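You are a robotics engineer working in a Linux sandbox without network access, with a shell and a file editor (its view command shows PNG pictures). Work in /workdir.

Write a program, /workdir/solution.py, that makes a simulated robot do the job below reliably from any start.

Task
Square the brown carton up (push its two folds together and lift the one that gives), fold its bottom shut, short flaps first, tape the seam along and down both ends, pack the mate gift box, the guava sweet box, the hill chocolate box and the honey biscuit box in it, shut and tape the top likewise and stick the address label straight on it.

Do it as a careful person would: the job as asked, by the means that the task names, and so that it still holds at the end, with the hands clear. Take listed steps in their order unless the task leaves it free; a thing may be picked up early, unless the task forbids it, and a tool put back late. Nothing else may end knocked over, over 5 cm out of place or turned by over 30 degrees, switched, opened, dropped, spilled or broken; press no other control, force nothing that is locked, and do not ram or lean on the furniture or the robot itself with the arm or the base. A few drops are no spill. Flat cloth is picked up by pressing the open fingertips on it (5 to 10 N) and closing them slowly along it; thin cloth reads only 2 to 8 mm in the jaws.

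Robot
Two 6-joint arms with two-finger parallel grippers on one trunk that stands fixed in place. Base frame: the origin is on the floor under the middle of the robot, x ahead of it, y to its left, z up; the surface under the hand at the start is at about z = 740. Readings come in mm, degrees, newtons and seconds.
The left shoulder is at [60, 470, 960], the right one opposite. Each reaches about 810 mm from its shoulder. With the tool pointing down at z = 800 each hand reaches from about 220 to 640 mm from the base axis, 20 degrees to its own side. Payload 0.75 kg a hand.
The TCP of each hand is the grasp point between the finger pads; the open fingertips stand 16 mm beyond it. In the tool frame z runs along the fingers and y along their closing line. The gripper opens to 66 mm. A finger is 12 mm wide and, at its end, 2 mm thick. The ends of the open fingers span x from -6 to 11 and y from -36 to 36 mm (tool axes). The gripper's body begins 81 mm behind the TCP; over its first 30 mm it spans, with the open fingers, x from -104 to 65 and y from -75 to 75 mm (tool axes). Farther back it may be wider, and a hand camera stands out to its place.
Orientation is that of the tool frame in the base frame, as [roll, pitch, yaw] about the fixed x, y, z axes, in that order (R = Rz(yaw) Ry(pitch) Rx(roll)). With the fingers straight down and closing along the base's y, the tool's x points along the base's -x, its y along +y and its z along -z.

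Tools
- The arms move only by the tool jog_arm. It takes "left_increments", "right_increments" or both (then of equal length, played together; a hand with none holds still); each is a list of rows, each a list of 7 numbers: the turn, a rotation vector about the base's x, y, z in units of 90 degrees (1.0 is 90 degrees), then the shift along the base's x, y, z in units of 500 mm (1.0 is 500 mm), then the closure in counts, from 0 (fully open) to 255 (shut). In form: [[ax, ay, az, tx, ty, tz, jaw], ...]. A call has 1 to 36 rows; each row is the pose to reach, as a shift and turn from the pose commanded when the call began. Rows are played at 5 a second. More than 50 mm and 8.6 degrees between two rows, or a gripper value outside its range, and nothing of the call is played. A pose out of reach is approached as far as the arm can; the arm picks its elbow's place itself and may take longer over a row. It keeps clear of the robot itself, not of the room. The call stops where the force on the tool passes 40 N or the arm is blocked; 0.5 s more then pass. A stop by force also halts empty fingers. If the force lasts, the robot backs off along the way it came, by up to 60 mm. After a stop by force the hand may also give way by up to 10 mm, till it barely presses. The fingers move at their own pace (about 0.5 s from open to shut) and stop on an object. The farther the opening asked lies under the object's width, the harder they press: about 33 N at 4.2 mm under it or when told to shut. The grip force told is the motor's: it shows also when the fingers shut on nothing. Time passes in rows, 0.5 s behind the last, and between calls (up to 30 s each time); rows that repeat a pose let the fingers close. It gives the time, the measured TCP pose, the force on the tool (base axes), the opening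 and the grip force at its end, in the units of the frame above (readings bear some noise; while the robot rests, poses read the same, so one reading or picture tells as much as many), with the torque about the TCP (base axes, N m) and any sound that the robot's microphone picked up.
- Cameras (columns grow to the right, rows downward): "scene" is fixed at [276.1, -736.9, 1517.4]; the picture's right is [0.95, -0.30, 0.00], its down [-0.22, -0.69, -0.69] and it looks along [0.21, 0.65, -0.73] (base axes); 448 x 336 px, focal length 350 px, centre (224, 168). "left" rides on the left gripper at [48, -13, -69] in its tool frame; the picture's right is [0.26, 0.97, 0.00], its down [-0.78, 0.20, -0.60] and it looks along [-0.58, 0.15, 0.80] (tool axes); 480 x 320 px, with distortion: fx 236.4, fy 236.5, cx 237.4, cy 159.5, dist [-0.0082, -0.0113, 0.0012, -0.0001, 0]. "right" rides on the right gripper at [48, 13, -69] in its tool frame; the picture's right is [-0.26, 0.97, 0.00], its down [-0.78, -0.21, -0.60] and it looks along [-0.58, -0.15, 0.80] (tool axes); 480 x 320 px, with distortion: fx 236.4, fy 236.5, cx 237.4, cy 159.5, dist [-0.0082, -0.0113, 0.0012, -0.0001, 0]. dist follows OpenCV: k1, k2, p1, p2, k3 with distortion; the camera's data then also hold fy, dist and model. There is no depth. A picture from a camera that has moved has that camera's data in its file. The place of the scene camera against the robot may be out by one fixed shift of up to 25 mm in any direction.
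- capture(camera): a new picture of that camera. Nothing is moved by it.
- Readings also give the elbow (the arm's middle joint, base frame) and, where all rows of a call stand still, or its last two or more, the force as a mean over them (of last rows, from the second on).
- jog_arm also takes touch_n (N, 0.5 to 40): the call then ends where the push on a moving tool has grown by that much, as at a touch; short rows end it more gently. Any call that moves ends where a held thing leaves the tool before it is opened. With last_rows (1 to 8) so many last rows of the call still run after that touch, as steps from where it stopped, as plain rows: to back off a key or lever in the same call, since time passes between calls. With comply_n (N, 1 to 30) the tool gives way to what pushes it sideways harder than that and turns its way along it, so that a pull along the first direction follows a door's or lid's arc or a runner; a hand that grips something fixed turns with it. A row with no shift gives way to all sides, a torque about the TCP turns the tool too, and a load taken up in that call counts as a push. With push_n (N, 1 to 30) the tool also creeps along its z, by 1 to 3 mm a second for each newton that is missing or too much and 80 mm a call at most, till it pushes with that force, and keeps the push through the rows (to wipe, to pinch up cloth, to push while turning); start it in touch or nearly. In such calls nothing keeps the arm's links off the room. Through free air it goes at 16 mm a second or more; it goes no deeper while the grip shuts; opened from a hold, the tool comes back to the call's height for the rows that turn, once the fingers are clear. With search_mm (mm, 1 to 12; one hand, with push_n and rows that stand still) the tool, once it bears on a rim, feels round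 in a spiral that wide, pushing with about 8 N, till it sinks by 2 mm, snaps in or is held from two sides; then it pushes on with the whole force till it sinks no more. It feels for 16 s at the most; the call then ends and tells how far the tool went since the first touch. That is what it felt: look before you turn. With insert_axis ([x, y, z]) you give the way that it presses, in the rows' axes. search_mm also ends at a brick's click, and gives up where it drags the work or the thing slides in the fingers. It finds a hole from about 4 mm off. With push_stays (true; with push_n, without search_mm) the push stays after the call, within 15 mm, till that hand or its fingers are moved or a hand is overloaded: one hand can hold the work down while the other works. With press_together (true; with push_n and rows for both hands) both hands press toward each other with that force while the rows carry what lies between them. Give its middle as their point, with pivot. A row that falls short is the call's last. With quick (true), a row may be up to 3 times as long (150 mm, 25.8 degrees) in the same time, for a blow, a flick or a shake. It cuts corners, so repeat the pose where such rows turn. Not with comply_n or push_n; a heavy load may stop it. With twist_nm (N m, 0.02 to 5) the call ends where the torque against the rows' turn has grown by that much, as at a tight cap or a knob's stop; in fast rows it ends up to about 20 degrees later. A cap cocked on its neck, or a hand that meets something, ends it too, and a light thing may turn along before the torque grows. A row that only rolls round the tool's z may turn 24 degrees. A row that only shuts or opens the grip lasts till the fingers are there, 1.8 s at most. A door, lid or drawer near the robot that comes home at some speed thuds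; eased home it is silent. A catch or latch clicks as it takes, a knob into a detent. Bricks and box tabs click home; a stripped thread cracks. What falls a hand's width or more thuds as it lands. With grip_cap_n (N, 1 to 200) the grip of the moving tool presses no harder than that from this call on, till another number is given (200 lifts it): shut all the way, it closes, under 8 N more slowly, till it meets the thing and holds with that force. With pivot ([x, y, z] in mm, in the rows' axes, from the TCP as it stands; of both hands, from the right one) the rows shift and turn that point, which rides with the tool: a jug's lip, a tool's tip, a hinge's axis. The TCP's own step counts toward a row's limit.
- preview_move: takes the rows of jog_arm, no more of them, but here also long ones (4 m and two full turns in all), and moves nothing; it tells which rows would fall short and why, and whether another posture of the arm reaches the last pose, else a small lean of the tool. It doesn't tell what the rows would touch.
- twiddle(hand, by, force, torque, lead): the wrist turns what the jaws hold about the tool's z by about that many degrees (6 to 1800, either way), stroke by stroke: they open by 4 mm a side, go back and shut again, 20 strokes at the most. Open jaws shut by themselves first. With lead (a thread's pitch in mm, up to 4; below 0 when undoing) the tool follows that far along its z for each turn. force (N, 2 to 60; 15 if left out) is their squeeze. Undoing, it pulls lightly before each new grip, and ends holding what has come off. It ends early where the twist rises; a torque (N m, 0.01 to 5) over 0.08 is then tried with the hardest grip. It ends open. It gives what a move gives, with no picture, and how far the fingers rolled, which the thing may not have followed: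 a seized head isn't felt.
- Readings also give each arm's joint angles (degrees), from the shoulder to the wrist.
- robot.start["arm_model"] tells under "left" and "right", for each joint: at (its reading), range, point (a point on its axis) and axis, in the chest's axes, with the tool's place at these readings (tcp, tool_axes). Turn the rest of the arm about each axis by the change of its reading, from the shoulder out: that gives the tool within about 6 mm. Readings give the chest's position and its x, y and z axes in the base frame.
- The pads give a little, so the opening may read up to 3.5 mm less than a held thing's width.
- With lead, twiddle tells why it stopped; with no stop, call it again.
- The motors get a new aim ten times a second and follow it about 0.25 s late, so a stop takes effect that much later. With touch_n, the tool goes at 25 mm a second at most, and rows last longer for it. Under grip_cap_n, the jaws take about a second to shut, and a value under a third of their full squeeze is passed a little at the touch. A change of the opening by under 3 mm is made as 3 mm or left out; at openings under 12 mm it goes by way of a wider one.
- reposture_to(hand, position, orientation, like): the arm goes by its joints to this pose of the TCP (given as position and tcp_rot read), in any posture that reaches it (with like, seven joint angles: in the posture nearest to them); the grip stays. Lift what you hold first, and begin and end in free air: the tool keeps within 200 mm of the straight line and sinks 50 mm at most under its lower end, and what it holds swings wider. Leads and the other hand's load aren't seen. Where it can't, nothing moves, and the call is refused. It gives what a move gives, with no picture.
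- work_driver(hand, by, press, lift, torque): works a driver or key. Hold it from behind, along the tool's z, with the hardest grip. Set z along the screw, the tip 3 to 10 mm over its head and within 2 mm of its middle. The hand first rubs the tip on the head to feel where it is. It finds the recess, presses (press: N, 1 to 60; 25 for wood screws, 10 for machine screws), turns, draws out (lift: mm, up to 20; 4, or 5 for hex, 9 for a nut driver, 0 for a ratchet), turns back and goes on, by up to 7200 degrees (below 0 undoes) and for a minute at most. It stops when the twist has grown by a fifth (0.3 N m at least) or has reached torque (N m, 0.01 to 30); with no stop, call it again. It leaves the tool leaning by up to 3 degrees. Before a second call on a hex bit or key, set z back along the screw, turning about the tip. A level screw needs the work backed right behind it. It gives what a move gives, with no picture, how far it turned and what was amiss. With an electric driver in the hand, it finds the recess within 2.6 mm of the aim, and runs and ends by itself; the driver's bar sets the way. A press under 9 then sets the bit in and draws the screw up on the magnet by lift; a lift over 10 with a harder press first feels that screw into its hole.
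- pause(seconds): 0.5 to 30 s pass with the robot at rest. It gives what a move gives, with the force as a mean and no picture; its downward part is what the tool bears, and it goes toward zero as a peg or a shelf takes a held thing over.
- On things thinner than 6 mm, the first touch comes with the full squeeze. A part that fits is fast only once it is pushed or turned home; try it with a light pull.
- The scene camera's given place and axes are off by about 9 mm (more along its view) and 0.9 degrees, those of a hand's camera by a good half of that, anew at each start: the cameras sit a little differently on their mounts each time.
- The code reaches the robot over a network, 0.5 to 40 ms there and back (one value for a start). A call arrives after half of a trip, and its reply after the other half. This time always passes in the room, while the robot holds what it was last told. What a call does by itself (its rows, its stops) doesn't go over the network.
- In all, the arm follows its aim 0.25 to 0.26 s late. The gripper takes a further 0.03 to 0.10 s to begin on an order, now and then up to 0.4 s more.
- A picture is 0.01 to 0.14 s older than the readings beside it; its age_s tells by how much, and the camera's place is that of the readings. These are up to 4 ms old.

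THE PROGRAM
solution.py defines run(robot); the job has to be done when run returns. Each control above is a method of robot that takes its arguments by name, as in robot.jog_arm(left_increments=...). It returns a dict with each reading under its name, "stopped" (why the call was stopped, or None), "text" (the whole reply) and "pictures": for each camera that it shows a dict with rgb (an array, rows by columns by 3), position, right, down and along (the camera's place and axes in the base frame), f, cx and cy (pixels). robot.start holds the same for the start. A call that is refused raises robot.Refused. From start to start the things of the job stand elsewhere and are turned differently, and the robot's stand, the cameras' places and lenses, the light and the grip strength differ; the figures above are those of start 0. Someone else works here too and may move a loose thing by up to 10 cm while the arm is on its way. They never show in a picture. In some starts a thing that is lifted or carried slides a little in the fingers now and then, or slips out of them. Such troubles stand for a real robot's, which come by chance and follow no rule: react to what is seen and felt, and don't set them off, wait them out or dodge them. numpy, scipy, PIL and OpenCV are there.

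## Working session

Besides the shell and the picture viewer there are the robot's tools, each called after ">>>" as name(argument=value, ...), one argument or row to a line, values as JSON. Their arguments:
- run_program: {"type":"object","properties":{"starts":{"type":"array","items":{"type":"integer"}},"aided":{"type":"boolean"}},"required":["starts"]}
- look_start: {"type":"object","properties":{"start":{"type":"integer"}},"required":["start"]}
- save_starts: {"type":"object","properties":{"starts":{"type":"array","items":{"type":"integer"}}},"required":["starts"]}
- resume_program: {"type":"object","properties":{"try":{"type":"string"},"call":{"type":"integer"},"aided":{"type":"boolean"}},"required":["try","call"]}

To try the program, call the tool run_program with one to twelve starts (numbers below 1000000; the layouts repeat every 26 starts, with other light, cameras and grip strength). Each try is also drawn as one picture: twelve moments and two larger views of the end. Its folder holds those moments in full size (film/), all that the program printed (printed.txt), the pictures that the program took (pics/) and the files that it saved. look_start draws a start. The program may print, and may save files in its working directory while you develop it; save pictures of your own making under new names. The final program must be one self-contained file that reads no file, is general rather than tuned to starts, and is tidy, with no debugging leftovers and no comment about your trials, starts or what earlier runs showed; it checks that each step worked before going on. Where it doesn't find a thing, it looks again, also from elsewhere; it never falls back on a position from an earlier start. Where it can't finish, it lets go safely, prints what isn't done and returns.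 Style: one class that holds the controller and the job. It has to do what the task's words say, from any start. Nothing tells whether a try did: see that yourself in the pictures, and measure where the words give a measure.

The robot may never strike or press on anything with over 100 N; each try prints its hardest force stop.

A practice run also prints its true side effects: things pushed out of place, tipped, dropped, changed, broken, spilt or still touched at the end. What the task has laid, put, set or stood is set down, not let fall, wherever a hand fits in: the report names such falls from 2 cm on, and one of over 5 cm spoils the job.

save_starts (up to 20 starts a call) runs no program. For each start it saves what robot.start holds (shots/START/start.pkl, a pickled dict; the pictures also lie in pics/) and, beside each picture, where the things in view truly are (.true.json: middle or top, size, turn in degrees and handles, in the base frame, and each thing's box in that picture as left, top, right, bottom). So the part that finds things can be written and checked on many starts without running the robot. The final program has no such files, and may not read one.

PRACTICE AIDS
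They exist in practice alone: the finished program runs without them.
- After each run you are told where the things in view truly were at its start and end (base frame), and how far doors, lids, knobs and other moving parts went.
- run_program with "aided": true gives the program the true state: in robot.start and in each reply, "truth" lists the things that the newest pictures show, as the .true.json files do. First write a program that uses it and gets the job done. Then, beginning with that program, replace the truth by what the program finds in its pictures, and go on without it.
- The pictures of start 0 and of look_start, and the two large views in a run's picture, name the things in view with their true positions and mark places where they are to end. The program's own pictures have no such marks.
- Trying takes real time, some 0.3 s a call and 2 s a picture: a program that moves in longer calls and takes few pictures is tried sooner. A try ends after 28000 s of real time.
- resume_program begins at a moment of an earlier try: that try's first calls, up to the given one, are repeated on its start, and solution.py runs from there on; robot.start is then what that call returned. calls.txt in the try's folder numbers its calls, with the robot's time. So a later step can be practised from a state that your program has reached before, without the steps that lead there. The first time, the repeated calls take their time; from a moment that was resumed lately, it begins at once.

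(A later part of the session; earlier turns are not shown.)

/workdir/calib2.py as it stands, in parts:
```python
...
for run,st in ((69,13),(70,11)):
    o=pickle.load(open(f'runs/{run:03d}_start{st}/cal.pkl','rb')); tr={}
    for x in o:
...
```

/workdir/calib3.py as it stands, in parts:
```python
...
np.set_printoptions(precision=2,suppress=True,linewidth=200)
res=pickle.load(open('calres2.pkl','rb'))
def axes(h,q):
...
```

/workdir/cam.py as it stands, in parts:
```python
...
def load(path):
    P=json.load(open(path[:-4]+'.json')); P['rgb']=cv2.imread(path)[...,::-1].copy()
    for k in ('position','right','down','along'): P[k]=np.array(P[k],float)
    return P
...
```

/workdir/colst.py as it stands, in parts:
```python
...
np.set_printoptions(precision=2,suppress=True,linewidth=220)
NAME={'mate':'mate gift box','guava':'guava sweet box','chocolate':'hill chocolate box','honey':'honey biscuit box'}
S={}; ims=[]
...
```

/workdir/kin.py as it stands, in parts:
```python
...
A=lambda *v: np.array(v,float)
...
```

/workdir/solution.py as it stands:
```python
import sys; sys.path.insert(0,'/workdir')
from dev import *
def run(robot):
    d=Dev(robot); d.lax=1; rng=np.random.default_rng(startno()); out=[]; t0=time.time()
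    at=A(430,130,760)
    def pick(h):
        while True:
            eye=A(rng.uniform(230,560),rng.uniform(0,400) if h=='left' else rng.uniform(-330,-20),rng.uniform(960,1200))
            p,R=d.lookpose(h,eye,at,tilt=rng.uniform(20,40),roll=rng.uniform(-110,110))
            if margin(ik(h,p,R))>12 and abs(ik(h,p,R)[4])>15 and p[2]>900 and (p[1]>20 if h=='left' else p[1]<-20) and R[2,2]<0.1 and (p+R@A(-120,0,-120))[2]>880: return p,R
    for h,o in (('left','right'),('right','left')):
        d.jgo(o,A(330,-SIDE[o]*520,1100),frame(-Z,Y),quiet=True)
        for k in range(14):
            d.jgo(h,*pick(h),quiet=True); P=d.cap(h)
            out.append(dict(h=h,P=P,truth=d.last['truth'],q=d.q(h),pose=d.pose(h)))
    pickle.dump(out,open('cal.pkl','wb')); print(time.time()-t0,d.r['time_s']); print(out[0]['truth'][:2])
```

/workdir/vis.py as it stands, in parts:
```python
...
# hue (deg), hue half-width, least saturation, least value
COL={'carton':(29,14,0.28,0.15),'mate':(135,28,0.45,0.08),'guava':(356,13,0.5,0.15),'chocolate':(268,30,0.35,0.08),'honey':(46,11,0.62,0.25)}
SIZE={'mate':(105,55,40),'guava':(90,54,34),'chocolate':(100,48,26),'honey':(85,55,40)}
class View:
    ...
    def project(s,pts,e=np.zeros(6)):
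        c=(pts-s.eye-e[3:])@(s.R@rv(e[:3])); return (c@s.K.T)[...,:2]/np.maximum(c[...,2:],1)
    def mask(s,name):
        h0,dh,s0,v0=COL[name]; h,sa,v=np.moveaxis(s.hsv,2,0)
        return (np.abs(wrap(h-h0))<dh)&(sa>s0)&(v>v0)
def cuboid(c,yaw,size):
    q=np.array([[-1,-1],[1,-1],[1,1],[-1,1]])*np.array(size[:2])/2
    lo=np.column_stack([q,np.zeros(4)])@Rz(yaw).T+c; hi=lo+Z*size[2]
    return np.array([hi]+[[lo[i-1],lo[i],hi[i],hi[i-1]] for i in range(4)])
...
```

View /workdir/view/a.png

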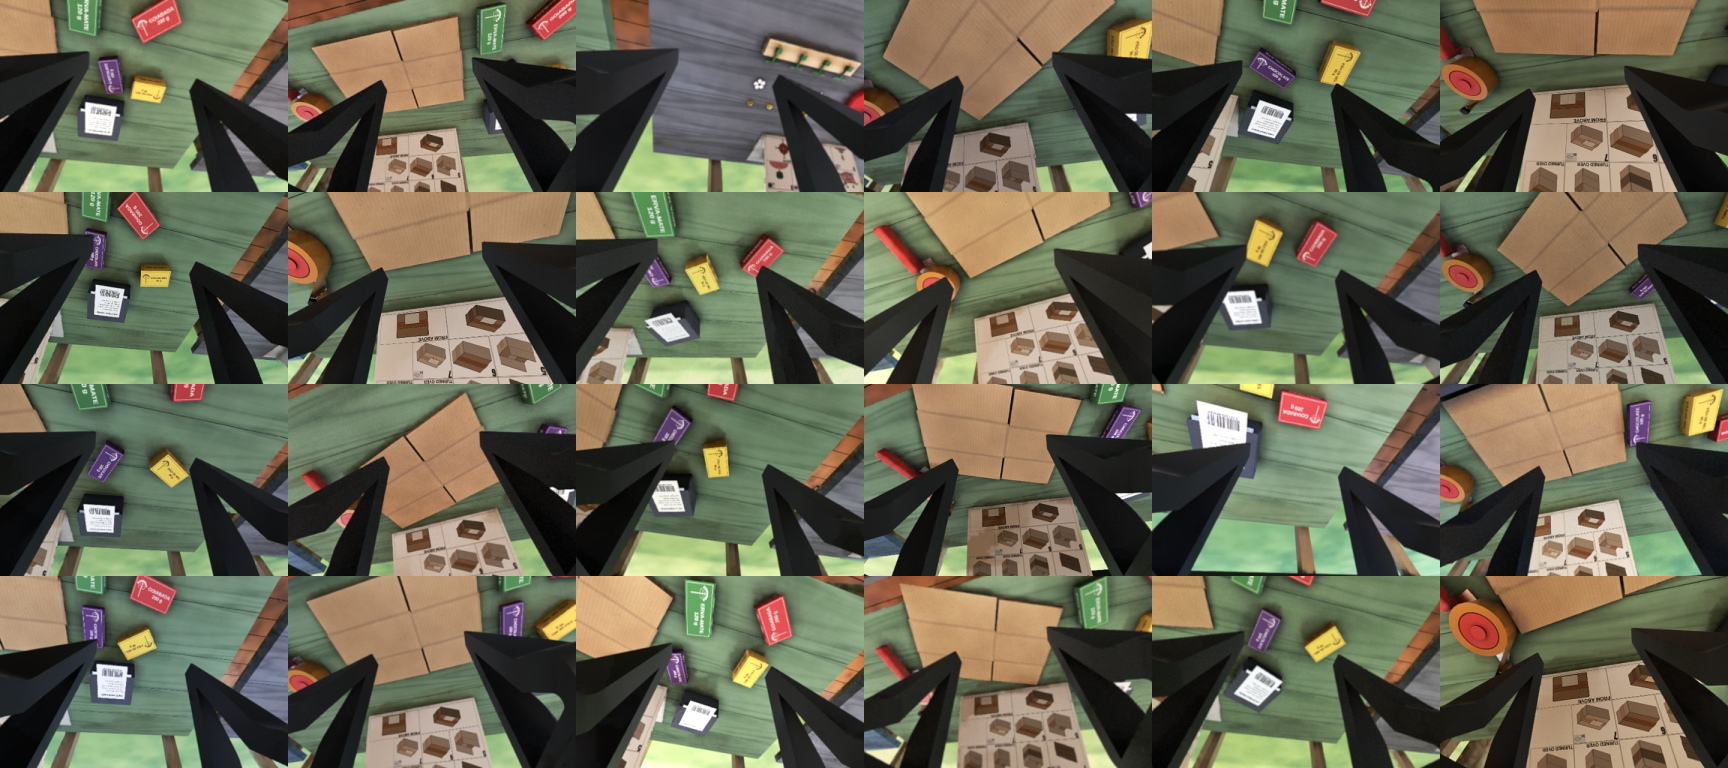

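```bash
cd /workdir; cat > colst2.py <<'E'
import pickle,json
from vis import *
np.set_printoptions(precision=2,suppress=True,linewidth=220)
res=pickle.load(open('calres2.pkl','rb'))
NAME={'mate':'mate gift box','guava':'guava sweet box','chocolate':'hill chocolate box','honey':'honey biscuit box'}
C={'mate':(0,255,0),'guava':(0,0,255),'chocolate':(255,0,200),'honey':(0,255,255),'carton':(60,150,255),'table':(200,200,200)}
plot=np.zeros((2,700,800,3),np.uint8)
def chroma(v):
    L=np.log(cv2.GaussianBlur(v.rgb,(0,0),0.6).astype(np.float32)+8); c=np.stack([L[...,0]-L[...,1],L[...,2]-L[...,1],L[...,1]],-1)
    h,sa,va=np.moveaxis(v.hsv,2,0); m=(abs(h-105)<45)&(sa>0.1)&(sa<0.45)&(va>0.2)&(va<0.7); t=np.median(c[m],0)
    return c-t,t,m
def put(k,pts,col):
    for a,b,_ in pts[np.random.randint(len(pts),size=40)]:
        cv2.circle(plot[k],(int(300+a*280),int(250-b*280)),0,col,-1)
i=0
for run,st in ((69,13),(70,11)):
    o=pickle.load(open(f'runs/{run:03d}_start{st}/cal.pkl','rb')); tr={}
    for x in o:
        for t in x['truth']: tr[t['name']]=t
    for x in o:
        v=View(x['P']); e=res[i]['e']; i+=1; c,t,tm=chroma(v); notf=v.hsv[...,1]>0.25
        used=np.zeros(tm.shape,np.uint8)
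        for n,m in NAME.items():
            F=cuboid(A(*tr[m]['centre'][:2],740),tr[m]['yaw'],SIZE[n]); top=np.zeros(tm.shape,np.uint8); al=top.copy(); Q=np.int32(np.clip(v.project(F,e),-999,999))
            cv2.fillConvexPoly(top,Q[0],1); cv2.fillConvexPoly(al,cv2.convexHull(Q.reshape(-1,2)),1); used|=al
            side=(cv2.erode(al&~top,np.ones((3,3)))>0)&notf; top=(cv2.erode(top,np.ones((3,3)))>0)&notf
            if top.sum()>50: put(0,c[top],C[n])
            if side.sum()>50: put(1,c[side],C[n])
        ring=(cv2.dilate(used,np.ones((15,15)))>cv2.dilate(used,np.ones((5,5))))&(abs(v.hsv[...,0]-105)<50)
        put(0,c[tm&(used==0)],C['table']); put(1,c[ring],C['table']); put(0,c[v.mask('carton')],C['carton'])
for k in range(2):
    for g in np.arange(-1,2,.25): cv2.line(plot[k],(int(300+g*280),0),(int(300+g*280),8),(255,255,255)); cv2.putText(plot[k],str(g),(int(290+g*280),20),0,.35,(255,255,255)); cv2.putText(plot[k],str(-g),(0,int(253+g*280)),0,.35,(255,255,255))
cv2.imwrite('view/a.png',np.hstack(plot))
E
python3 colst2.py; python3 - <<'E'
import pickle,numpy as np
np.set_printoptions(precision=0,suppress=True)
for s in range(26):
    d=pickle.load(open(f'/workdir/shots/{s}/start.pkl','rb'))
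    print(s,*[np.array(d[k]) for k in ('left_position','left_tcp_rot','right_position','right_tcp_rot')])
E
```

```text
0 [ 330.  127. 1030.] [179.  -1. 180.] [ 269. -105. 1064.] [-179.   -1. -180.]
1 [340.  94. 984.] [179.  -1. 180.] [ 352. -225. 1045.] [-179.   -1. -180.]
2 [ 371.  657. 1048.] [-179.   -1. -180.] [ 408. -233.  984.] [-179.   -1. -180.]
3 [ 348.   56. 1035.] [179.  -1. 180.] [ 349. -322. 1028.] [-180.   -1. -180.]
4 [347.  60. 988.] [179.  -1. 180.] [ 382. -260.  995.] [-179.   -1. -180.]
5 [328. 134. 987.] [179.  -1. 180.] [ 327. -132. 1040.] [-179.   -1. -180.]
6 [ 284.   54. 1056.] [179.  -1. 180.] [ 410. -317.  978.] [-180.   -1. -180.]
7 [ 278.   82. 1078.] [179.  -1. 180.] [ 378. -247. 1037.] [-179.   -1. -180.]
8 [288.  -2. 999.] [179.  -1. 180.] [ 437. -406. 1072.] [-180.   -1. -180.]
9 [ 343.   86. 1018.] [179.  -1. 180.] [ 363. -205.  976.] [-179.   -1. -180.]
10 [ 335.  113. 1003.] [179.  -1. 180.] [ 356. -218. 1050.] [-179.   -1. -180.]
11 [322. 146. 997.] [179.  -1. 180.] [ 341.  -90. 1020.] [-179.   -1. -180.]
12 [361. 210. 995.] [179.  -1. 180.] [ 341.  -86. 1025.] [-179.   -1. -180.]
13 [ 316.  159. 1080.] [179.  -1. 180.] [ 346.  -68. 1024.] [-179.   -1. -180.]
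14 [ 373.  188. 1008.] [179.  -1. 180.] [ 314. -162. 1073.] [-179.   -1. -180.]
15 [344. 693. 981.] [-179.   -1. -180.] [ 367. -199. 1025.] [-179.   -1. -180.]
16 [ 405.  281. 1004.] [180.  -1. 180.] [ 287.  -28. 1054.] [-179.   -1. -180.]
17 [ 278.   82. 1066.] [179.  -1. 180.] [ 445. -370. 1006.] [-180.   -1. -180.]
18 [ 335.  116. 1047.] [179.  -1. 180.] [ 317. -157. 1052.] [-179.   -1. -180.]
19 [348.  52. 974.] [179.  -1. 180.] [ 352. -225. 1076.] [-179.   -1. -180.]
20 [ 331.  125. 1016.] [179.  -1. 180.] [ 271. -100. 1064.] [-179.   -1. -180.]
21 [ 312.  167. 1064.] [179.  -1. 180.] [ 270. -102. 1071.] [-179.   -1. -180.]
22 [ 337.  105. 1027.] [179.  -1. 180.] [ 460. -314.  997.] [-180.   -1. -180.]
23 [ 363.  208. 1052.] [179.  -1. 180.] [ 335. -112. 1043.] [-179.   -1. -180.]
24 [367. 200. 987.] [179.  -1. 180.] [ 334. -114. 1048.] [-179.   -1. -180.]
25 [ 343.   84. 1003.] [179.  -1. 180.] [ 440. -280. 1006.] [-180.   -1. -180.]
```

View /workdir/view/a.png

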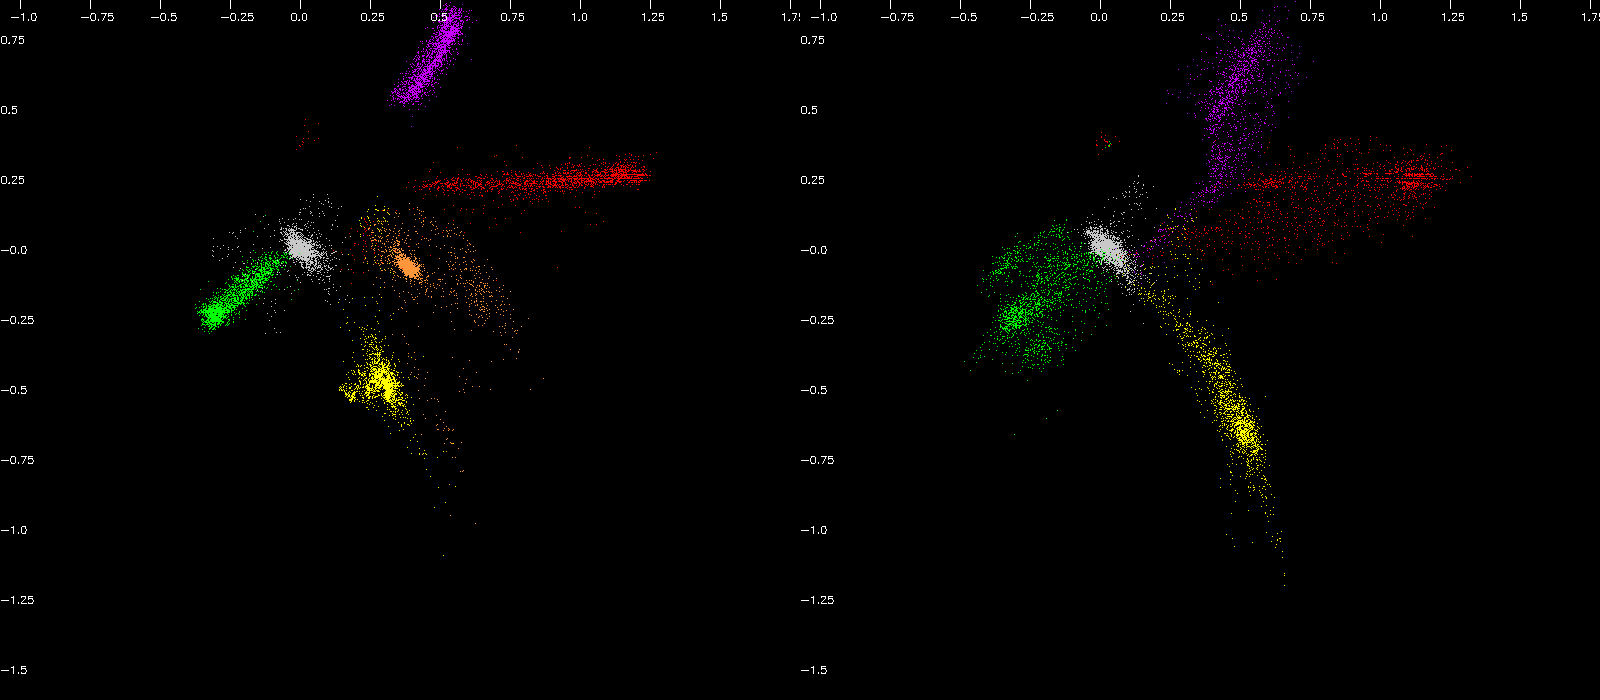

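```bash
cd /workdir; python3 - <<'E'
import cv2,numpy as np
fs=['056_start13/a0','056_start13/a3','056_start13/a4','057_start13/a1','061_start13/c0','061_start13/c2','031_start13/r1','062_start13/b0','065_start13/ra7']
ims=[cv2.resize(cv2.imread('runs/'+f+'.png'),(528,352)) for f in fs]
cv2.imwrite('view/a.png',np.vstack([np.hstack(ims[i:i+3]) for i in (0,3,6)]))
E
grep -h "tape gun" runs/061_start13/printed.txt | head -2
```

```text
{'name': 'red tape gun', 'centre': [471.0, -457.0, 769.0], 'size': [307.0, 125.0, 58.0], 'yaw': 34.0, 'tilt': 0, 'foot_top_z': [740.0, 798.0], 'handles': [[403.0, -523.0, 769.0]]}
```

View /workdir/view/a.png

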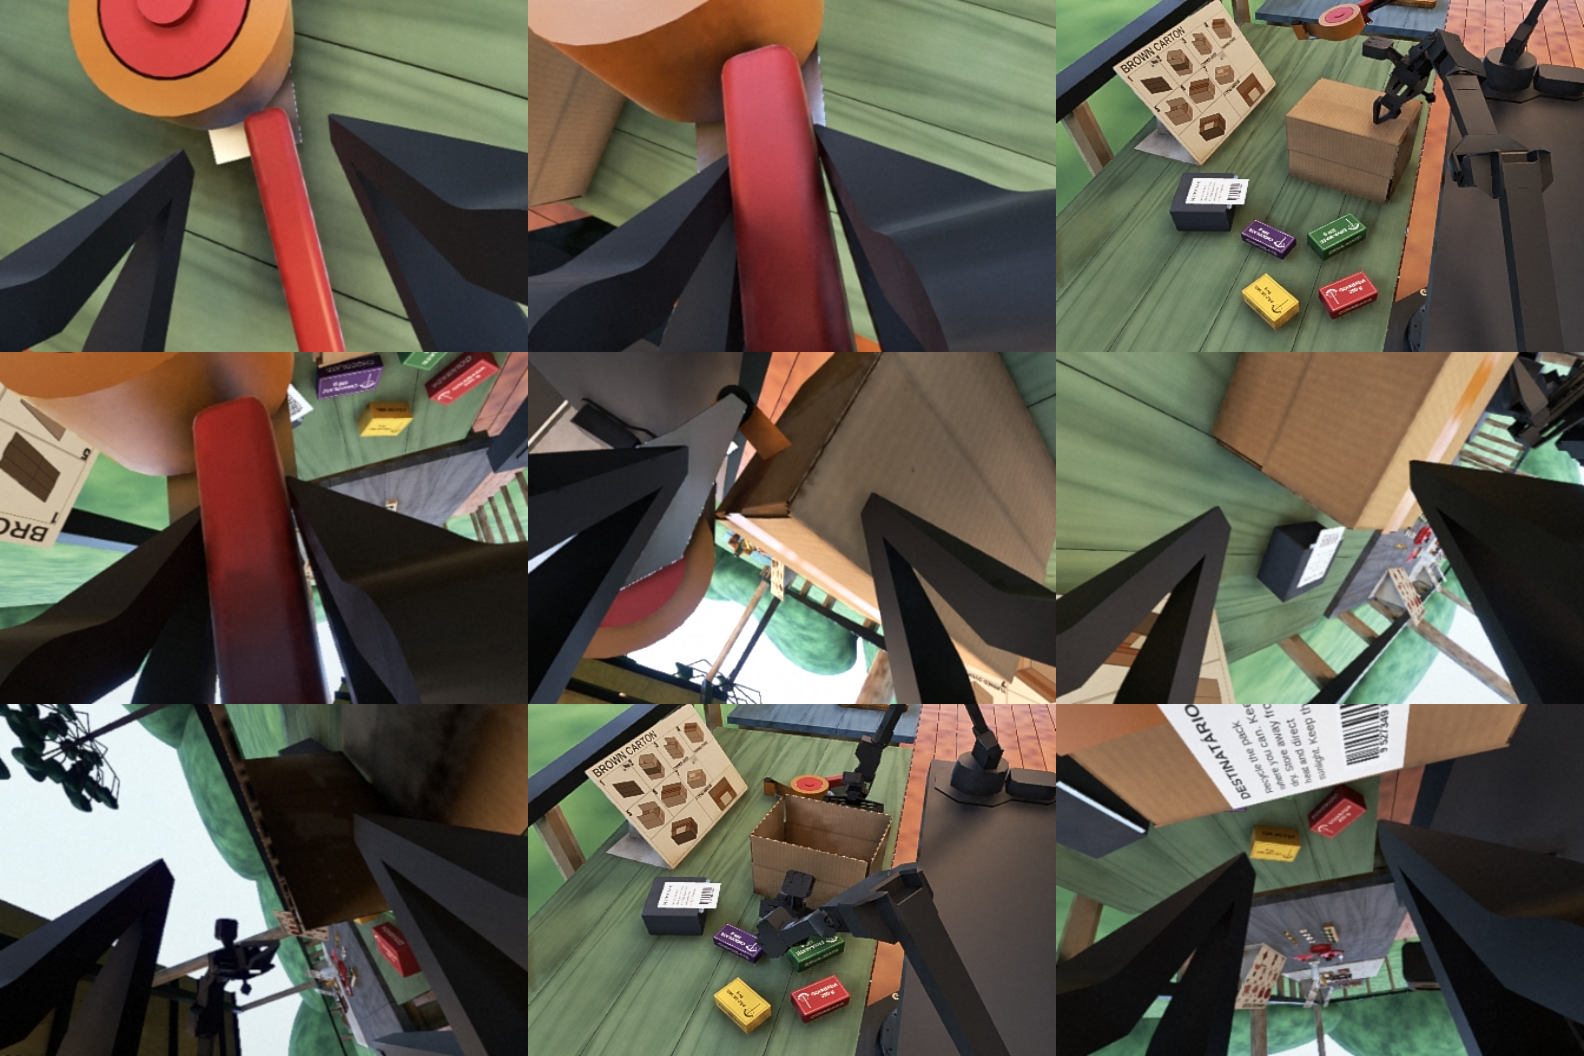

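```bash
cd /workdir; grep -l "Rz(5[0-9])\|Rz(60)\|60" runs/0{32,33,34,35,36,37,38,39,40,43,44,45,46,47,48,50,51}_start13/solution.py | tr '\n' ' '; for r in 050 040; do echo "### $r"; cat runs/${r}_start13/solution.py; cut -c1-200 runs/${r}_start13/printed.txt | tail -22; done; cut -c1-200 runs/031_start13/printed.txt; cut -c1-200 runs/014_start13/printed.txt | tail -14;  cut -c1-200 runs/024_start13/printed.txt runs/025_start13/printed.txt
```

```text
runs/032_start13/solution.py runs/033_start13/solution.py runs/034_start13/solution.py runs/035_start13/solution.py runs/036_start13/solution.py runs/037_start13/solution.py runs/038_start13/solution.py runs/039_start13/solution.py runs/040_start13/solution.py runs/043_start13/solution.py runs/044_start13/solution.py runs/045_start13/solution.py runs/046_start13/solution.py runs/048_start13/solution.py runs/050_start13/solution.py runs/051_start13/solution.py ### 050
import sys; sys.path.insert(0,'/workdir')
from dev import *
def run(robot):
    d=Dev(robot,(47,84))
    c,n=A(371.5,-71,927),Rz(-5)@X; l=np.cross(Z,n)
    d.both(*[[d.c(h)+Z*70-SIDE[h]*Y*60] for h in SIDE],quiet=True)
    d.go('left',d.c('left')+Y*150,quiet=True)
    G=lambda c,n,back=0: flappose(c-87*n,-n,0,18,r=66,dl=20,back=back,cam=1)
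    d.jgo('right',*G(c,n,80),0,quiet=True); d.go('right',G(c,n),step=25,quiet=True); d.grip('right',255)
    c2=A(376,-100,930)
    d.go('right',*[G(c+(c2-c)*k/5,Rz(-5+50*k/5)@X) for k in range(1,6)],step=15,turn=5,hold=1,quiet=True); d.grip('right',0,quiet=True)
    d.go('right',G(c2,Rz(45)@X,90),quiet=True); d.state('moved',pic='a0')
    try: c,l,n=standing(d)
    except Exception: c,l=c2*A(1,1,0),Rz(45)@Y
    n=np.cross(l,Z); c=c+927*Z; print(c,l)
    def P(h,rho,w,**k):
        out=-SIDE[h]*n
        return pliers(c+87*out,out,-SIDE[h]*l,rho,w,**k)
    d.go('right',d.c('right')+A(60,-120,30),quiet=True)
    d.play({h:d.jpath(h,*P(h,25,66,dz=90,ds=70,u=35)) for h in SIDE},quiet=True)
    d.both(*[[P(h,20,66,dz=45,ds=25,u=38),P(h,18,66,dz=30,u=38),P(h,18,66,dz=-15,u=42)] for h in SIDE],step=20); d.state('down',pic='a1')
    for k,(rho,w,u) in enumerate(((30,58,47),(45,40,52),(60,20,52),(72,9,50))):
        d.both(*[[P(h,rho,w,dz=-15,u=u)] for h in SIDE],step=15,turn=4,quiet=k<2); d.state('%d'%rho,pic='a%d'%(k+2))
#89  r p [287.2 -82.2 994.8] e [4.1 1.1 1.8] [0.5 1.6 0.5] F [ 0.3 -0.5  3.4] w 2.5 q [ 55   8  94  12  63 -34]
#93 moved back [445.0, -46.0, 876.0] None None bbf 0 btf 1 bw 92 fbf 2 lbf 77 ltf -0 lw 88 rbf 74 rtf -0 rw 88
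[ 379.5 -102.8  927. ] [-0.7  0.7  0. ]
#96  l p [380.6  21.6 940.7] e [ 2.7 -1.6 12.2] [-1.6  0.2 -0.9] F [-0.2  1.2  4.9] w 65.5 q [ 57  17 108 -80   7  65]
#96  r p [ 386.6 -225.6  945. ] e [ 5.5  3.1 16.5] [2.3 0.7 0.7] F [-0.5 -4.1 17. ] w 64.4 q [  16   28   90   47   94 -107]
#97 down front [316.0, -158.0, 876.0] -47.0 90 bbf 0 bw 92 fbf 0 lbf 108 ltf -0 lw 88 rbf 108 rtf -0 rw 88
#99 30 front [319.0, -155.0, 876.0] -48.0 90 bbf 5 bw 92 fbf 5 lbf 105 ltf -0 lw 88 rbf 104 rtf -0 rw 88
#101 45 front [323.0, -159.0, 876.0] -44.0 90 bbf 23 bw 92 fbf 26 lbf 104 ltf -0 lw 88 rbf 104 rtf -0 rw 88
#102  l p [367.3  14.7 933.7] e [24.4 19.5  5.2] [-0.9  2.1  3.1] F [ 0.8 11.1  6.2] w 21.6 q [ 70  24 100 -80  42  37]
#102  r p [ 417.5 -201.   943.2] e [ 1.4 -0.3 14.7] [2.9 1.1 0.6] F [-12.9  -8.2  15.7] w 20.9 q [ 21  50  54  45 121 -59]
#103 60 front [337.0, -165.0, 876.0] -33.0 90 bbf 34 btf 6 bw 92 fbf 34 lbf 98 lw 88 rbf 115 rtf -0 rw 88
#104  l p [366.9  14.5 932.9] e [27.7 20.9  9.5] [-4.7  3.6  5.4] F [ 1.3 12.1 10.5] w 20.9 q [ 72  27  98 -82  49  35]
#104  r p [ 421.9 -198.5  942.4] e [ 2.1  0.6 19. ] [ 6.9 -2.   1.3] F [-12.3 -10.7  15.1] w 20.2 q [ 22  55  46  47 127 -50]
#105 72 front [339.0, -165.0, 876.0] -32.0 90 bbf 41 btf 7 bw 92 fbf 41 lbf 141 lw 88 rbf 159 rtf -0 rw 88
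### 040
import sys; sys.path.insert(0,'/workdir')
from dev import *
def wipe(h,c,l,n,a,w=66,r=50,dz=0,tau=0,back=0,dn=15):
    """outer fingertip on a short flap; w: opening"""
    out=-SIDE[h]*np.cross(Z,n); a,tau=np.radians([a,tau]); f=Z*np.cos(a)-out*np.sin(a); nn=out*np.cos(a)+Z*np.sin(a)
    z=-Z*np.cos(tau)-out*np.sin(tau); z=z*np.cos(0.17)+n*np.sin(0.17); R=frame(z,x=-n); y=R[:,1]*np.sign(R[:,1]@out)
    return (c+Z*(923+dz)-SIDE[h]*122*l+dn*n+r*f+2*nn-w/2*y-R@A(0,0,16+back),R,255*(1-w/66) if w>4 else 255)
def run(robot):
    d=Dev(robot,(39,55))
    B=A(452,-90,927)
    d.grip('right',0,3,quiet=True); d.go('right',flappose(B,X,0,-28,dl=-10,cam=-1,back=90),quiet=True)
    d.state('free'); c,l,n=standing(d) if d.n>0 and 'brown carton back wall' in d.truth and d.truth['brown carton back wall']['centre'][2]>800 else (A(365,-65,0),Y,Rz(-17)@X); print(c,l,n)
    op=lambda h,**k: (*wipe(h,c,l,n,0,3.5,**k)[:2],0)
    d.play({h:d.jpath(h,*op(h,back=85,tau=15)) for h in SIDE},quiet=True)
    d.both(*[[op(h,back=45,tau=8),op(h)] for h in SIDE],step=15,quiet=True); d.state('in')
    d.both(*[[wipe(h,c,l,n,0,3.5)] for h in SIDE],hold=3); d.state('pinch',pic='a1')
    if min(d.r[h+'_grip_width'] for h in SIDE)<1: return
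    n=Rz(2)@np.cross(l,Z)
    d.both(*[[wipe(h,c,l,n,0,3.5)] for h in SIDE],turn=4,hold=1); d.state('sq',pic='a2')
    for k,seq in enumerate([((8,14),(16,24),(24,34)),((36,46),(48,58),(60,66)),((75,66),(90,66)),((105,66),(120,66),(135,66))]):
        d.both(*[[wipe(h,c,l,n,a,w,tau=a/9) for a,w in seq] for h in SIDE],step=6,hold=1); d.state('%d'%seq[-1][0],pic='a%d'%(k+3))
        if max(np.linalg.norm(d.F(h)) for h in SIDE)>20: return
    d.both(*[[wipe(h,c,l,n,100,dz=120,tau=28)] for h in SIDE],step=25,quiet=True); d.state('up',pic='a7')
#58 free front [288.0, -41.0, 876.0] -91.0 90 bbf -1 btf 0 bw 107 fbf 0 lbf -0 ltf -0 lw 73 rbf -0 rw 73
[371.2 -67.5   0. ] [0. 1. 0.] [ 1.  -0.3  0. ]
#61 in front [288.0, -41.0, 876.0] -91.0 90 bbf -1 bw 107 fbf 0 lbf -0 ltf -0 lw 73 rbf -0 rtf -0 rw 73
#62  l p [386.5  50.3 986.9] e [-0.3 -0.6 -1.9] [-0.5  0.  -0.5] F [-3.3  4.9 -0.3] w 2.5 q [54 30 61 -5 81 36]
#62  r p [ 379.3 -192.6  987.3] e [ 0.2  0.8 -1.5] [ 0.3 -0.5  0.5] F [-4.2 -4.5 -0.6] w 2.5 q [45 10 92 -9 73 64]
#63 pinch front [289.0, -38.0, 877.0] -91.0 90 bbf -1 bw 107 fbf 0 lbf 1 ltf -0 lw 73 rbf -1 rtf -0 rw 73
#64  l p [388.4  56.8 986.4] e [ 1.1  2.1 -2.4] [ 0.2 -0.2 -0.7] F [-6.5 10.6  0. ] w 2.8 q [55 31 59 -8 84 54]
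#64  r p [ 382.8 -186.1  987.4] e [ 3.   3.5 -1.4] [ 0.5 -0.7  0.6] F [4.9 3.9 5.4] w 2.5 q [44 10 92 -7 70 46]
#65 sq front [286.0, -59.0, 877.0] -91.0 90 bbf -1 bw 90 fbf 0 lbf 2 ltf -0 lw 90 rbf -0 rtf -0 rw 90
#66  l p [395.8  28.9 985.1] e [ 8.4  9.2 -0.9] [ 0.8 -0.7  0.4] F [-4.1 12.1  1.1] w 35.2 q [55 37 49 -8 86 56]
#66  r p [ 385.7 -164.5  984.4] e [ 6.1 -9.9 -1.6] [-0.2 -0.4 -0.3] F [-4.3 -9.5  1.6] w 35.0 q [46 12 89 -6 70 47]
#67 24 front [292.0, -60.0, 876.0] -91.0 90 bbf -1 btf 2 bw 92 fbf 0 lbf 13 ltf -0 lw 88 rbf 12 rw 88
#68  l p [408.7   1.7 974.4] e [21.1 20.5  5.2] [ 1.2 -1.3  1.9] F [-6.7 22.5  5.2] w 66.0 q [56 43 41 -6 86 58]
#68  r p [ 398.3 -138.4  973.2] e [ 18.8 -22.3   4. ] [-0.8 -1.2 -2.2] F [ -5.2 -19.7   7.1] w 66.0 q [46 16 86 -5 66 50]
#69 60 front [302.0, -59.0, 876.0] -91.0 90 bbf -1 btf 8 bw 92 fbf 0 lbf 36 ltf -0 lw 88 rbf 36 rw 88
#39  r p [ 259.5 -181.3  914.5] e [3.1 2.5 3.4] [-1.2  1.9  1. ] F [-1.5 -0.8  2.7] w 66.0 q [  86   14  149 -112   74   76]
#40 near front [422.0, -101.0, 742.0] -90.0 0 bbf 0 btf 0 bw 109 fbf 0 lbf -0 ltf -0 lw 71 rbf -0 rtf -0 rw 71
#43  r p [ 308.1 -164.5  908.9] e [1.1 0.5 1.9] [-2.3  1.9  1.2] F [-1.6 -2.9  4. ] w 2.8 q [  75   24  144 -125   80   78]
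#44 held front [423.0, -101.0, 742.0] -90.0 0 bbf -1 btf 0 bw 109 fbf 0 ftf 1 lbf -0 ltf -0 lw 71 rbf -0
#45  r p [ 305.4 -146.2  963.2] e [ 3.4 -1.2 -7.9] [-2.5  2.3  1.1] F [ 0.6 -0.5 -5.9] w 2.5 q [  76    6  139 -113   60   59]
#46 10 front [379.0, -93.0, 773.0] -90.0 13 bbf -0 btf 0 bw 106 fbf 0 lbf -0 ltf -0 lw 74 rbf -0 rw 74
#47  r p [ 313.1 -143.1 1026.3] e [  0.5   1.9 -10.4] [-2.   2.4  1.1] F [-0.5  1.1 -4.2] w 2.5 q [ 68 -10 124 -63  39   8]
#48 35 front [312.0, -92.0, 820.0] -91.0 35 bbf -2 btf 0 bw 106 fbf 0 lbf -0 ltf -0 lw 74 rbf -0 rw 74
#49  r p [ 372.3 -142.6 1052.3] e [-0.7  2.4 -5.7] [-0.3  2.3  1.7] F [-4.4 -4.  -3.5] w 2.5 q [ 47  -1  97  -1  54 -48]
#50 65 front [272.0, -90.0, 870.0] -91.0 64 bbf -3 btf 0 bw 107 fbf 0 lbf -0 lw 73 rbf -0 rtf -0 rw 73
#51  r p [ 440.1 -142.8 1047.9] e [ 0.1  2.2 -6.1] [-0.   2.3  1. ] F [-7.  -4.4 -4.3] w 2.5 q [ 34  22  64  18  85 -57]
#52 90 front [273.0, -90.0, 923.0] -91.0 89 bbf -3 btf 0 bw 107 fbf 0 lbf -0 lw 73 rbf -0 rtf -0 rw 73
#53  r p [ 457.5 -142.7 1036. ] e [ 0.9  2.3 -5.8] [0.4 2.2 0.8] F [-9.3 -5.2 -4.5] w 2.5 q [ 30  37  44  27 103 -53]
#54 105 front [264.0, -89.0, 956.0] -91.0 103 bbf -3 btf 0 bw 107 fbf 0 lbf -0 lw 73 rbf -0 rtf -0 rw 73
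#55  r p [ 461.7 -143.8 1008.1] e [  5.6   1.2 -14.9] [-0.2  3.5  0. ] F [11.7  6.3  0.9] w 2.8 q [ 30  34  54  24  94 -56]
#56 100 front [275.0, -89.0, 915.0] -92.0 99 bbf -3 btf 0 bw 107 fbf 0 lbf -0 lw 73 rbf -0 rtf -0 rw 73
#57  r p [ 460.4 -144.8  999. ] e [ 4.8  0.2 -9.8] [0.2 3.  0.3] F [8.9 4.4 3. ] w 2.5 q [ 31  29  63  21  85 -59]
#58 95 front [280.0, -91.0, 896.0] -91.0 96 bbf -2 btf 0 bw 107 fbf 0 lbf -0 lw 73 rbf -0 rtf -0 rw 73
#59  r p [ 465.8 -151.   994.8] e [10.8 -6.   2.8] [ 0.9  1.9 -0.5] F [ 6.5 -0.3  9.2] w 2.8 q [ 31  25  70  19  76 -61]
#60 90 front [290.0, -95.0, 898.0] -91.0 98 bbf 4 btf 4 bw 107 fbf 0 lbf -0 lw 73 rbf -0 rtf -0 rw 73
#63 free front [275.0, -98.0, 876.0] -90.0 90 bbf -0 btf 2 bw 107 fbf -0 lbf -0 ltf -0 lw 73 rbf -0 rw 73
tip [416.9  63.7 744.6] [-0.1 -2.2 -1. ]
tip [ 418.1 -366.2  742.5] [0.4 0.3 2. ]
set [417.2  64.1 747. ] [ 417.9 -365.2  751.4]
touch L [423.9  71.2 747.4] [-1.8  8.3  5.9] R [ 422.6 -341.5  751.2] [-3.6 -9.8 -0.7] e [  0.2 -16.8  -4.8] lw 2.0 z 742.0
lift L [424.6  71.9 747.6] [-1.7  7.6  1.4] R [ 422.7 -340.   771.3] [ 0.2 -7.8 -4.4] e [  0.5 -15.3  -9.7] lw 3.2 z 747.0
push L [425.2  72.3 747.4] [-1.9  7.9  2.8] R [ 423.3 -338.1  771.8] [ -0.3 -10.9  -3.7] e [  1.3 -19.3  -9.2] lw 9.1 z 742.0
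Traceback (most recent call last):
  File "solution.py", line 15, in run
    d.go('right',*[at(a) for a in np.linspace(102,top,5)],step=12,hold=1,quiet=True); st(top,'s%d'%top)
                                                                                      ~~^^^^^^^^^^^^^^^
  File "solution.py", line 8, in st
    d.cap('scene',pic); c=d.truth['brown carton']
                          ~~~~~~~^^^^^^^^^^^^^^^^
KeyError: 'brown carton'
#34 free back [422.0, -153.0, 907.0] None None bbf 0 btf 0 bw 108 fbf 0 lbf -0 ltf -0 lw 72 rbf -0 rtf -0 rw 72
#36 free back [422.0, -155.0, 907.0] None None bbf 0 btf 0 bw 109 lbf -0 ltf -0 lw 71 rbf -0 rtf -0 rw 71
#38 free back [422.0, -155.0, 907.0] None None bbf 0 btf 0 bw 109 lbf -0 ltf -0 lw 71 rbf -0 rtf -0 rw 71
```

```bash
cd /workdir; for r in 015 021 022; do echo "### $r"; tail -n +4 runs/${r}_start13/solution.py; cut -c1-170 runs/${r}_start13/printed.txt | tail -22; done; cut -c1-170 runs/041_start13/printed.txt runs/042_start13/printed.txt
```

```text
### 015
### 021
### 022
def run(robot):
    d=Dev(robot,(14,19))
    RL=tilt(-35); RR=tilt(35)
    tipL=A(0,33,16); tipR=A(0,-33,16)
    def st(tag,pic=None):
        d.cap('scene',pic); c=d.truth['brown carton']
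        print(tag,'L',d.tip('left',tipL),d.F('left'),'R',d.tip('right',tipR),d.F('right'),'lw',d.ang('left wall'),c['centre'],c['yaw'],c['tilt'])
    t0=d.tip('right',tipR); a0=np.radians(9.1); H=t0-170*A(0,-np.cos(a0),np.sin(a0))
    def at(phi,pre,r=165):
        a=np.radians(phi); return (H+r*A(0,-np.cos(a),np.sin(a))+A(0,pre,6)-RR@tipR,RR)
    d.go('right',at(14,14),at(20,10),step=8,hold=1,quiet=True); st('20')
    c=d.c('left'); d.play({'left':[(c+RL@Y*33*k/6,RL,255*k/6) for k in range(1,7)]},quiet=True); tipL=A(0,0,16); st('shut')
    last=20
    for phi in (45,70,90):
        d.go('right',*[at(a,8) for a in np.linspace(last,phi,5)[1:]],step=12,hold=1,quiet=True); last=phi; st(phi,'s%d'%phi)
    d.go('right',d.c('right')+A(0,-70,20),step=10,hold=3,quiet=True); st('free','t0')
    d.call('pause',seconds=5); st('free5','t1')
20 L [426.   73.1 747.3] [-1.5  8.   2.1] R [ 424.6 -332.9  797.1] [-0.3 -9.1 -4.2] lw 14.8 [425.0, -50.0, 744.0] -91.0 1
shut L [432.2  72.8 751.8] [5.  5.1 4.9] R [ 425.  -332.6  798.6] [-1.2 -9.7 -1.6] lw 18.4 [428.0, -51.0, 742.0] -91.0 0
45 L [432.3  74.1 751.9] [1.9 6.9 5.5] R [ 427.8 -295.6  861. ] [ -2.7 -10.4   2.5] lw 43.4 [428.0, -52.0, 742.0] -91.0 0
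70 L [432.2  74.2 751.5] [2.2 4.7 1.6] R [ 428.2 -224.8  907.2] [-4.5 -6.1  3.4] lw 73.0 [428.0, -54.0, 742.0] -91.0 0
90 L [433.1  74.5 751.8] [0.8 4.6 1. ] R [ 429.9 -173.2  911.1] [-3.4 -6.5  1.9] lw 107.5 [428.0, -100.0, 746.0] -91.0 1
free L [420.5  62.9 752.2] [-0.7  1.1  1.1] R [ 424.2 -227.5  928.3] [ 6.2  3.  -0.8] lw 37.2 [423.0, -67.0, 742.0] -90.0 0
free5 L [420.3  62.5 752.2] [-0.7  0.9  1. ] R [ 423.7 -227.9  928.4] [ 5.8  2.9 -0.9] lw 37.2 [423.0, -67.0, 742.0] -90.0 0
#63 sq front [286.0, -60.0, 877.0] -91.0 90 bbf -1 bw 89 fbf 0 lbf 2 ltf -0 lw 91 rbf -0 rtf -0 rw 91
#67 24 front [289.0, -56.0, 877.0] -93.0 90 bbf -1 btf 0 bw 93 fbf 0 lbf 20 ltf -0 lw 87 rbf 18 rw 87
   #68 l miss [ 3.2  1.7 -0.7] off [-13.6 -12.1   3.6] F [-2.9 12.6 -2.1]
   #68 r miss [1.9 0.3 0. ] off [-8.2 10.5  3.7] F [-3.4 -8.   0.6]
   #69 l miss [6.6 5.9 5.5] off [-18.2 -16.2  -0.3] F [-6.8 21.1  1. ]
   #69 r miss [ 6.  -4.7  6.3] off [-12.4  13.7  -0.7] F [ -0.8 -13.3   5.5]
   #70 l miss [18.1 11.7  5.4] off [-30.9 -24.5  -4. ] F [ 4.3 12.8 10.5]
   #70 r miss [ 16.8 -14.2   5.8] off [-24.2  23.7  -4.7] F [  0.9 -18.9   8. ]
#71 60 front [298.0, -59.0, 876.0] -93.0 90 bbf -2 btf 8 bw 94 fbf -1 lbf 47 ltf -0 lw 86 rbf 52 rw 86
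   #72 l miss [21.2 13.4  3. ] off [-36.  -26.6  -4.8] F [ 5.1 18.6  9.6]
   #72 r miss [ 18.9 -16.6   3.4] off [-32.4  30.6  -6.1] F [  0.8 -27.   13.2]
  STOP stopped in row 3 (right hand): the arm was blocked (hand on the other arm); the commanded pose is now the measured one
   #73 l miss [24.  19.1  2.8] off [-35.7 -27.   -4.6] F [-3.1  3.2  0.3]
   #73 r miss [ 20.3 -17.8   1.8] off [-32.9  30.3  -5.2] F [-0.6 -0.3 -0.3]
   follow ended
#74 90 front [299.0, -61.0, 876.0] -93.0 90 bbf -2 bw 92 fbf -1 lbf 87 ltf -0 lw 88 rbf 89 rtf -0 rw 88
   #72 l miss [ 3.7 -3.2 -5.5] off [-20.8 -14.    3.6] F [ 8.  -1.   4.6]
   #72 r miss [-0.3  5.1 -5.5] off [-12.2  10.1   3.2] F [ 2.9 -1.3  2.6]
   #73 l miss [-12.4 -11.6  -2.5] off [-12.1  -5.9   5.3] F [ 7.2 -6.5  1.4]
   #73 r miss [-10.2  14.3   0.7] off [-5.1  0.1  2.6] F [2.7 3.5 4. ]
#74 90 front [280.0, -60.0, 876.0] -94.0 90 bbf -2 btf -1 bw 92 fbf -2 lbf 96 ltf -0 lw 88 rbf 91 rw 88
   #75 l miss [-16.  -12.1   0.3] off [-0.9  2.6  5.1] F [ 5.  -8.5  0.7]
   #75 r miss [-8.3  9.5  3.7] off [ 0.7 -6.5  0.1] F [1.4 4.6 2.7]
   #76 l miss [-10.9  -7.5  -0.2] off [6.7 7.8 5.2] F [  4.  -10.6   0.1]
   #76 r miss [-1.7  2.3  6.1] off [ 1.9 -8.2 -4.2] F [0.1 2.7 4.4]
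#77 114 front [285.0, -61.0, 876.0] -94.0 90 bbf -2 bw 92 fbf -2 ftf 1 lbf 116 ltf -0 lw 88 rbf 109 rtf -0
   #78 l miss [-5.1 -3.2 -1.4] off [10.2 10.1  6.2] F [  2.9 -10.7  -0.1]
   #78 r miss [1.1 2.7 6.1] off [  1.1 -10.1  -8.5] F [0.5 3.8 7.7]
   #79 l miss [-4.7 -6.4  6.4] off [13.5 14.5  1.7] F [  4.2 -13.2   1.7]
   #79 r miss [1.3 7.5 9. ] off [  0.2 -15.3 -14.8] F [ 1.   7.1 12.9]
#80 132 front [288.0, -60.0, 876.0] -94.0 90 bbf 0 btf 4 bw 93 fbf -2 lbf 128 ltf -0 lw 87 rbf 120 rtf -0
#82 up front [287.0, -58.0, 876.0] -95.0 90 bbf 0 bw 92 fbf -1 lbf 70 ltf -0 lw 88 rbf 65 rtf -0 rw 88tail: cannot open 'runs/015_start13/solution.py' for reading: No such file or directory
cut: runs/015_start13/printed.txt: No such file or directory
tail: cannot open 'runs/021_start13/solution.py' for reading: No such file or directory
cut: runs/021_start13/printed.txt: No such file or directory
```

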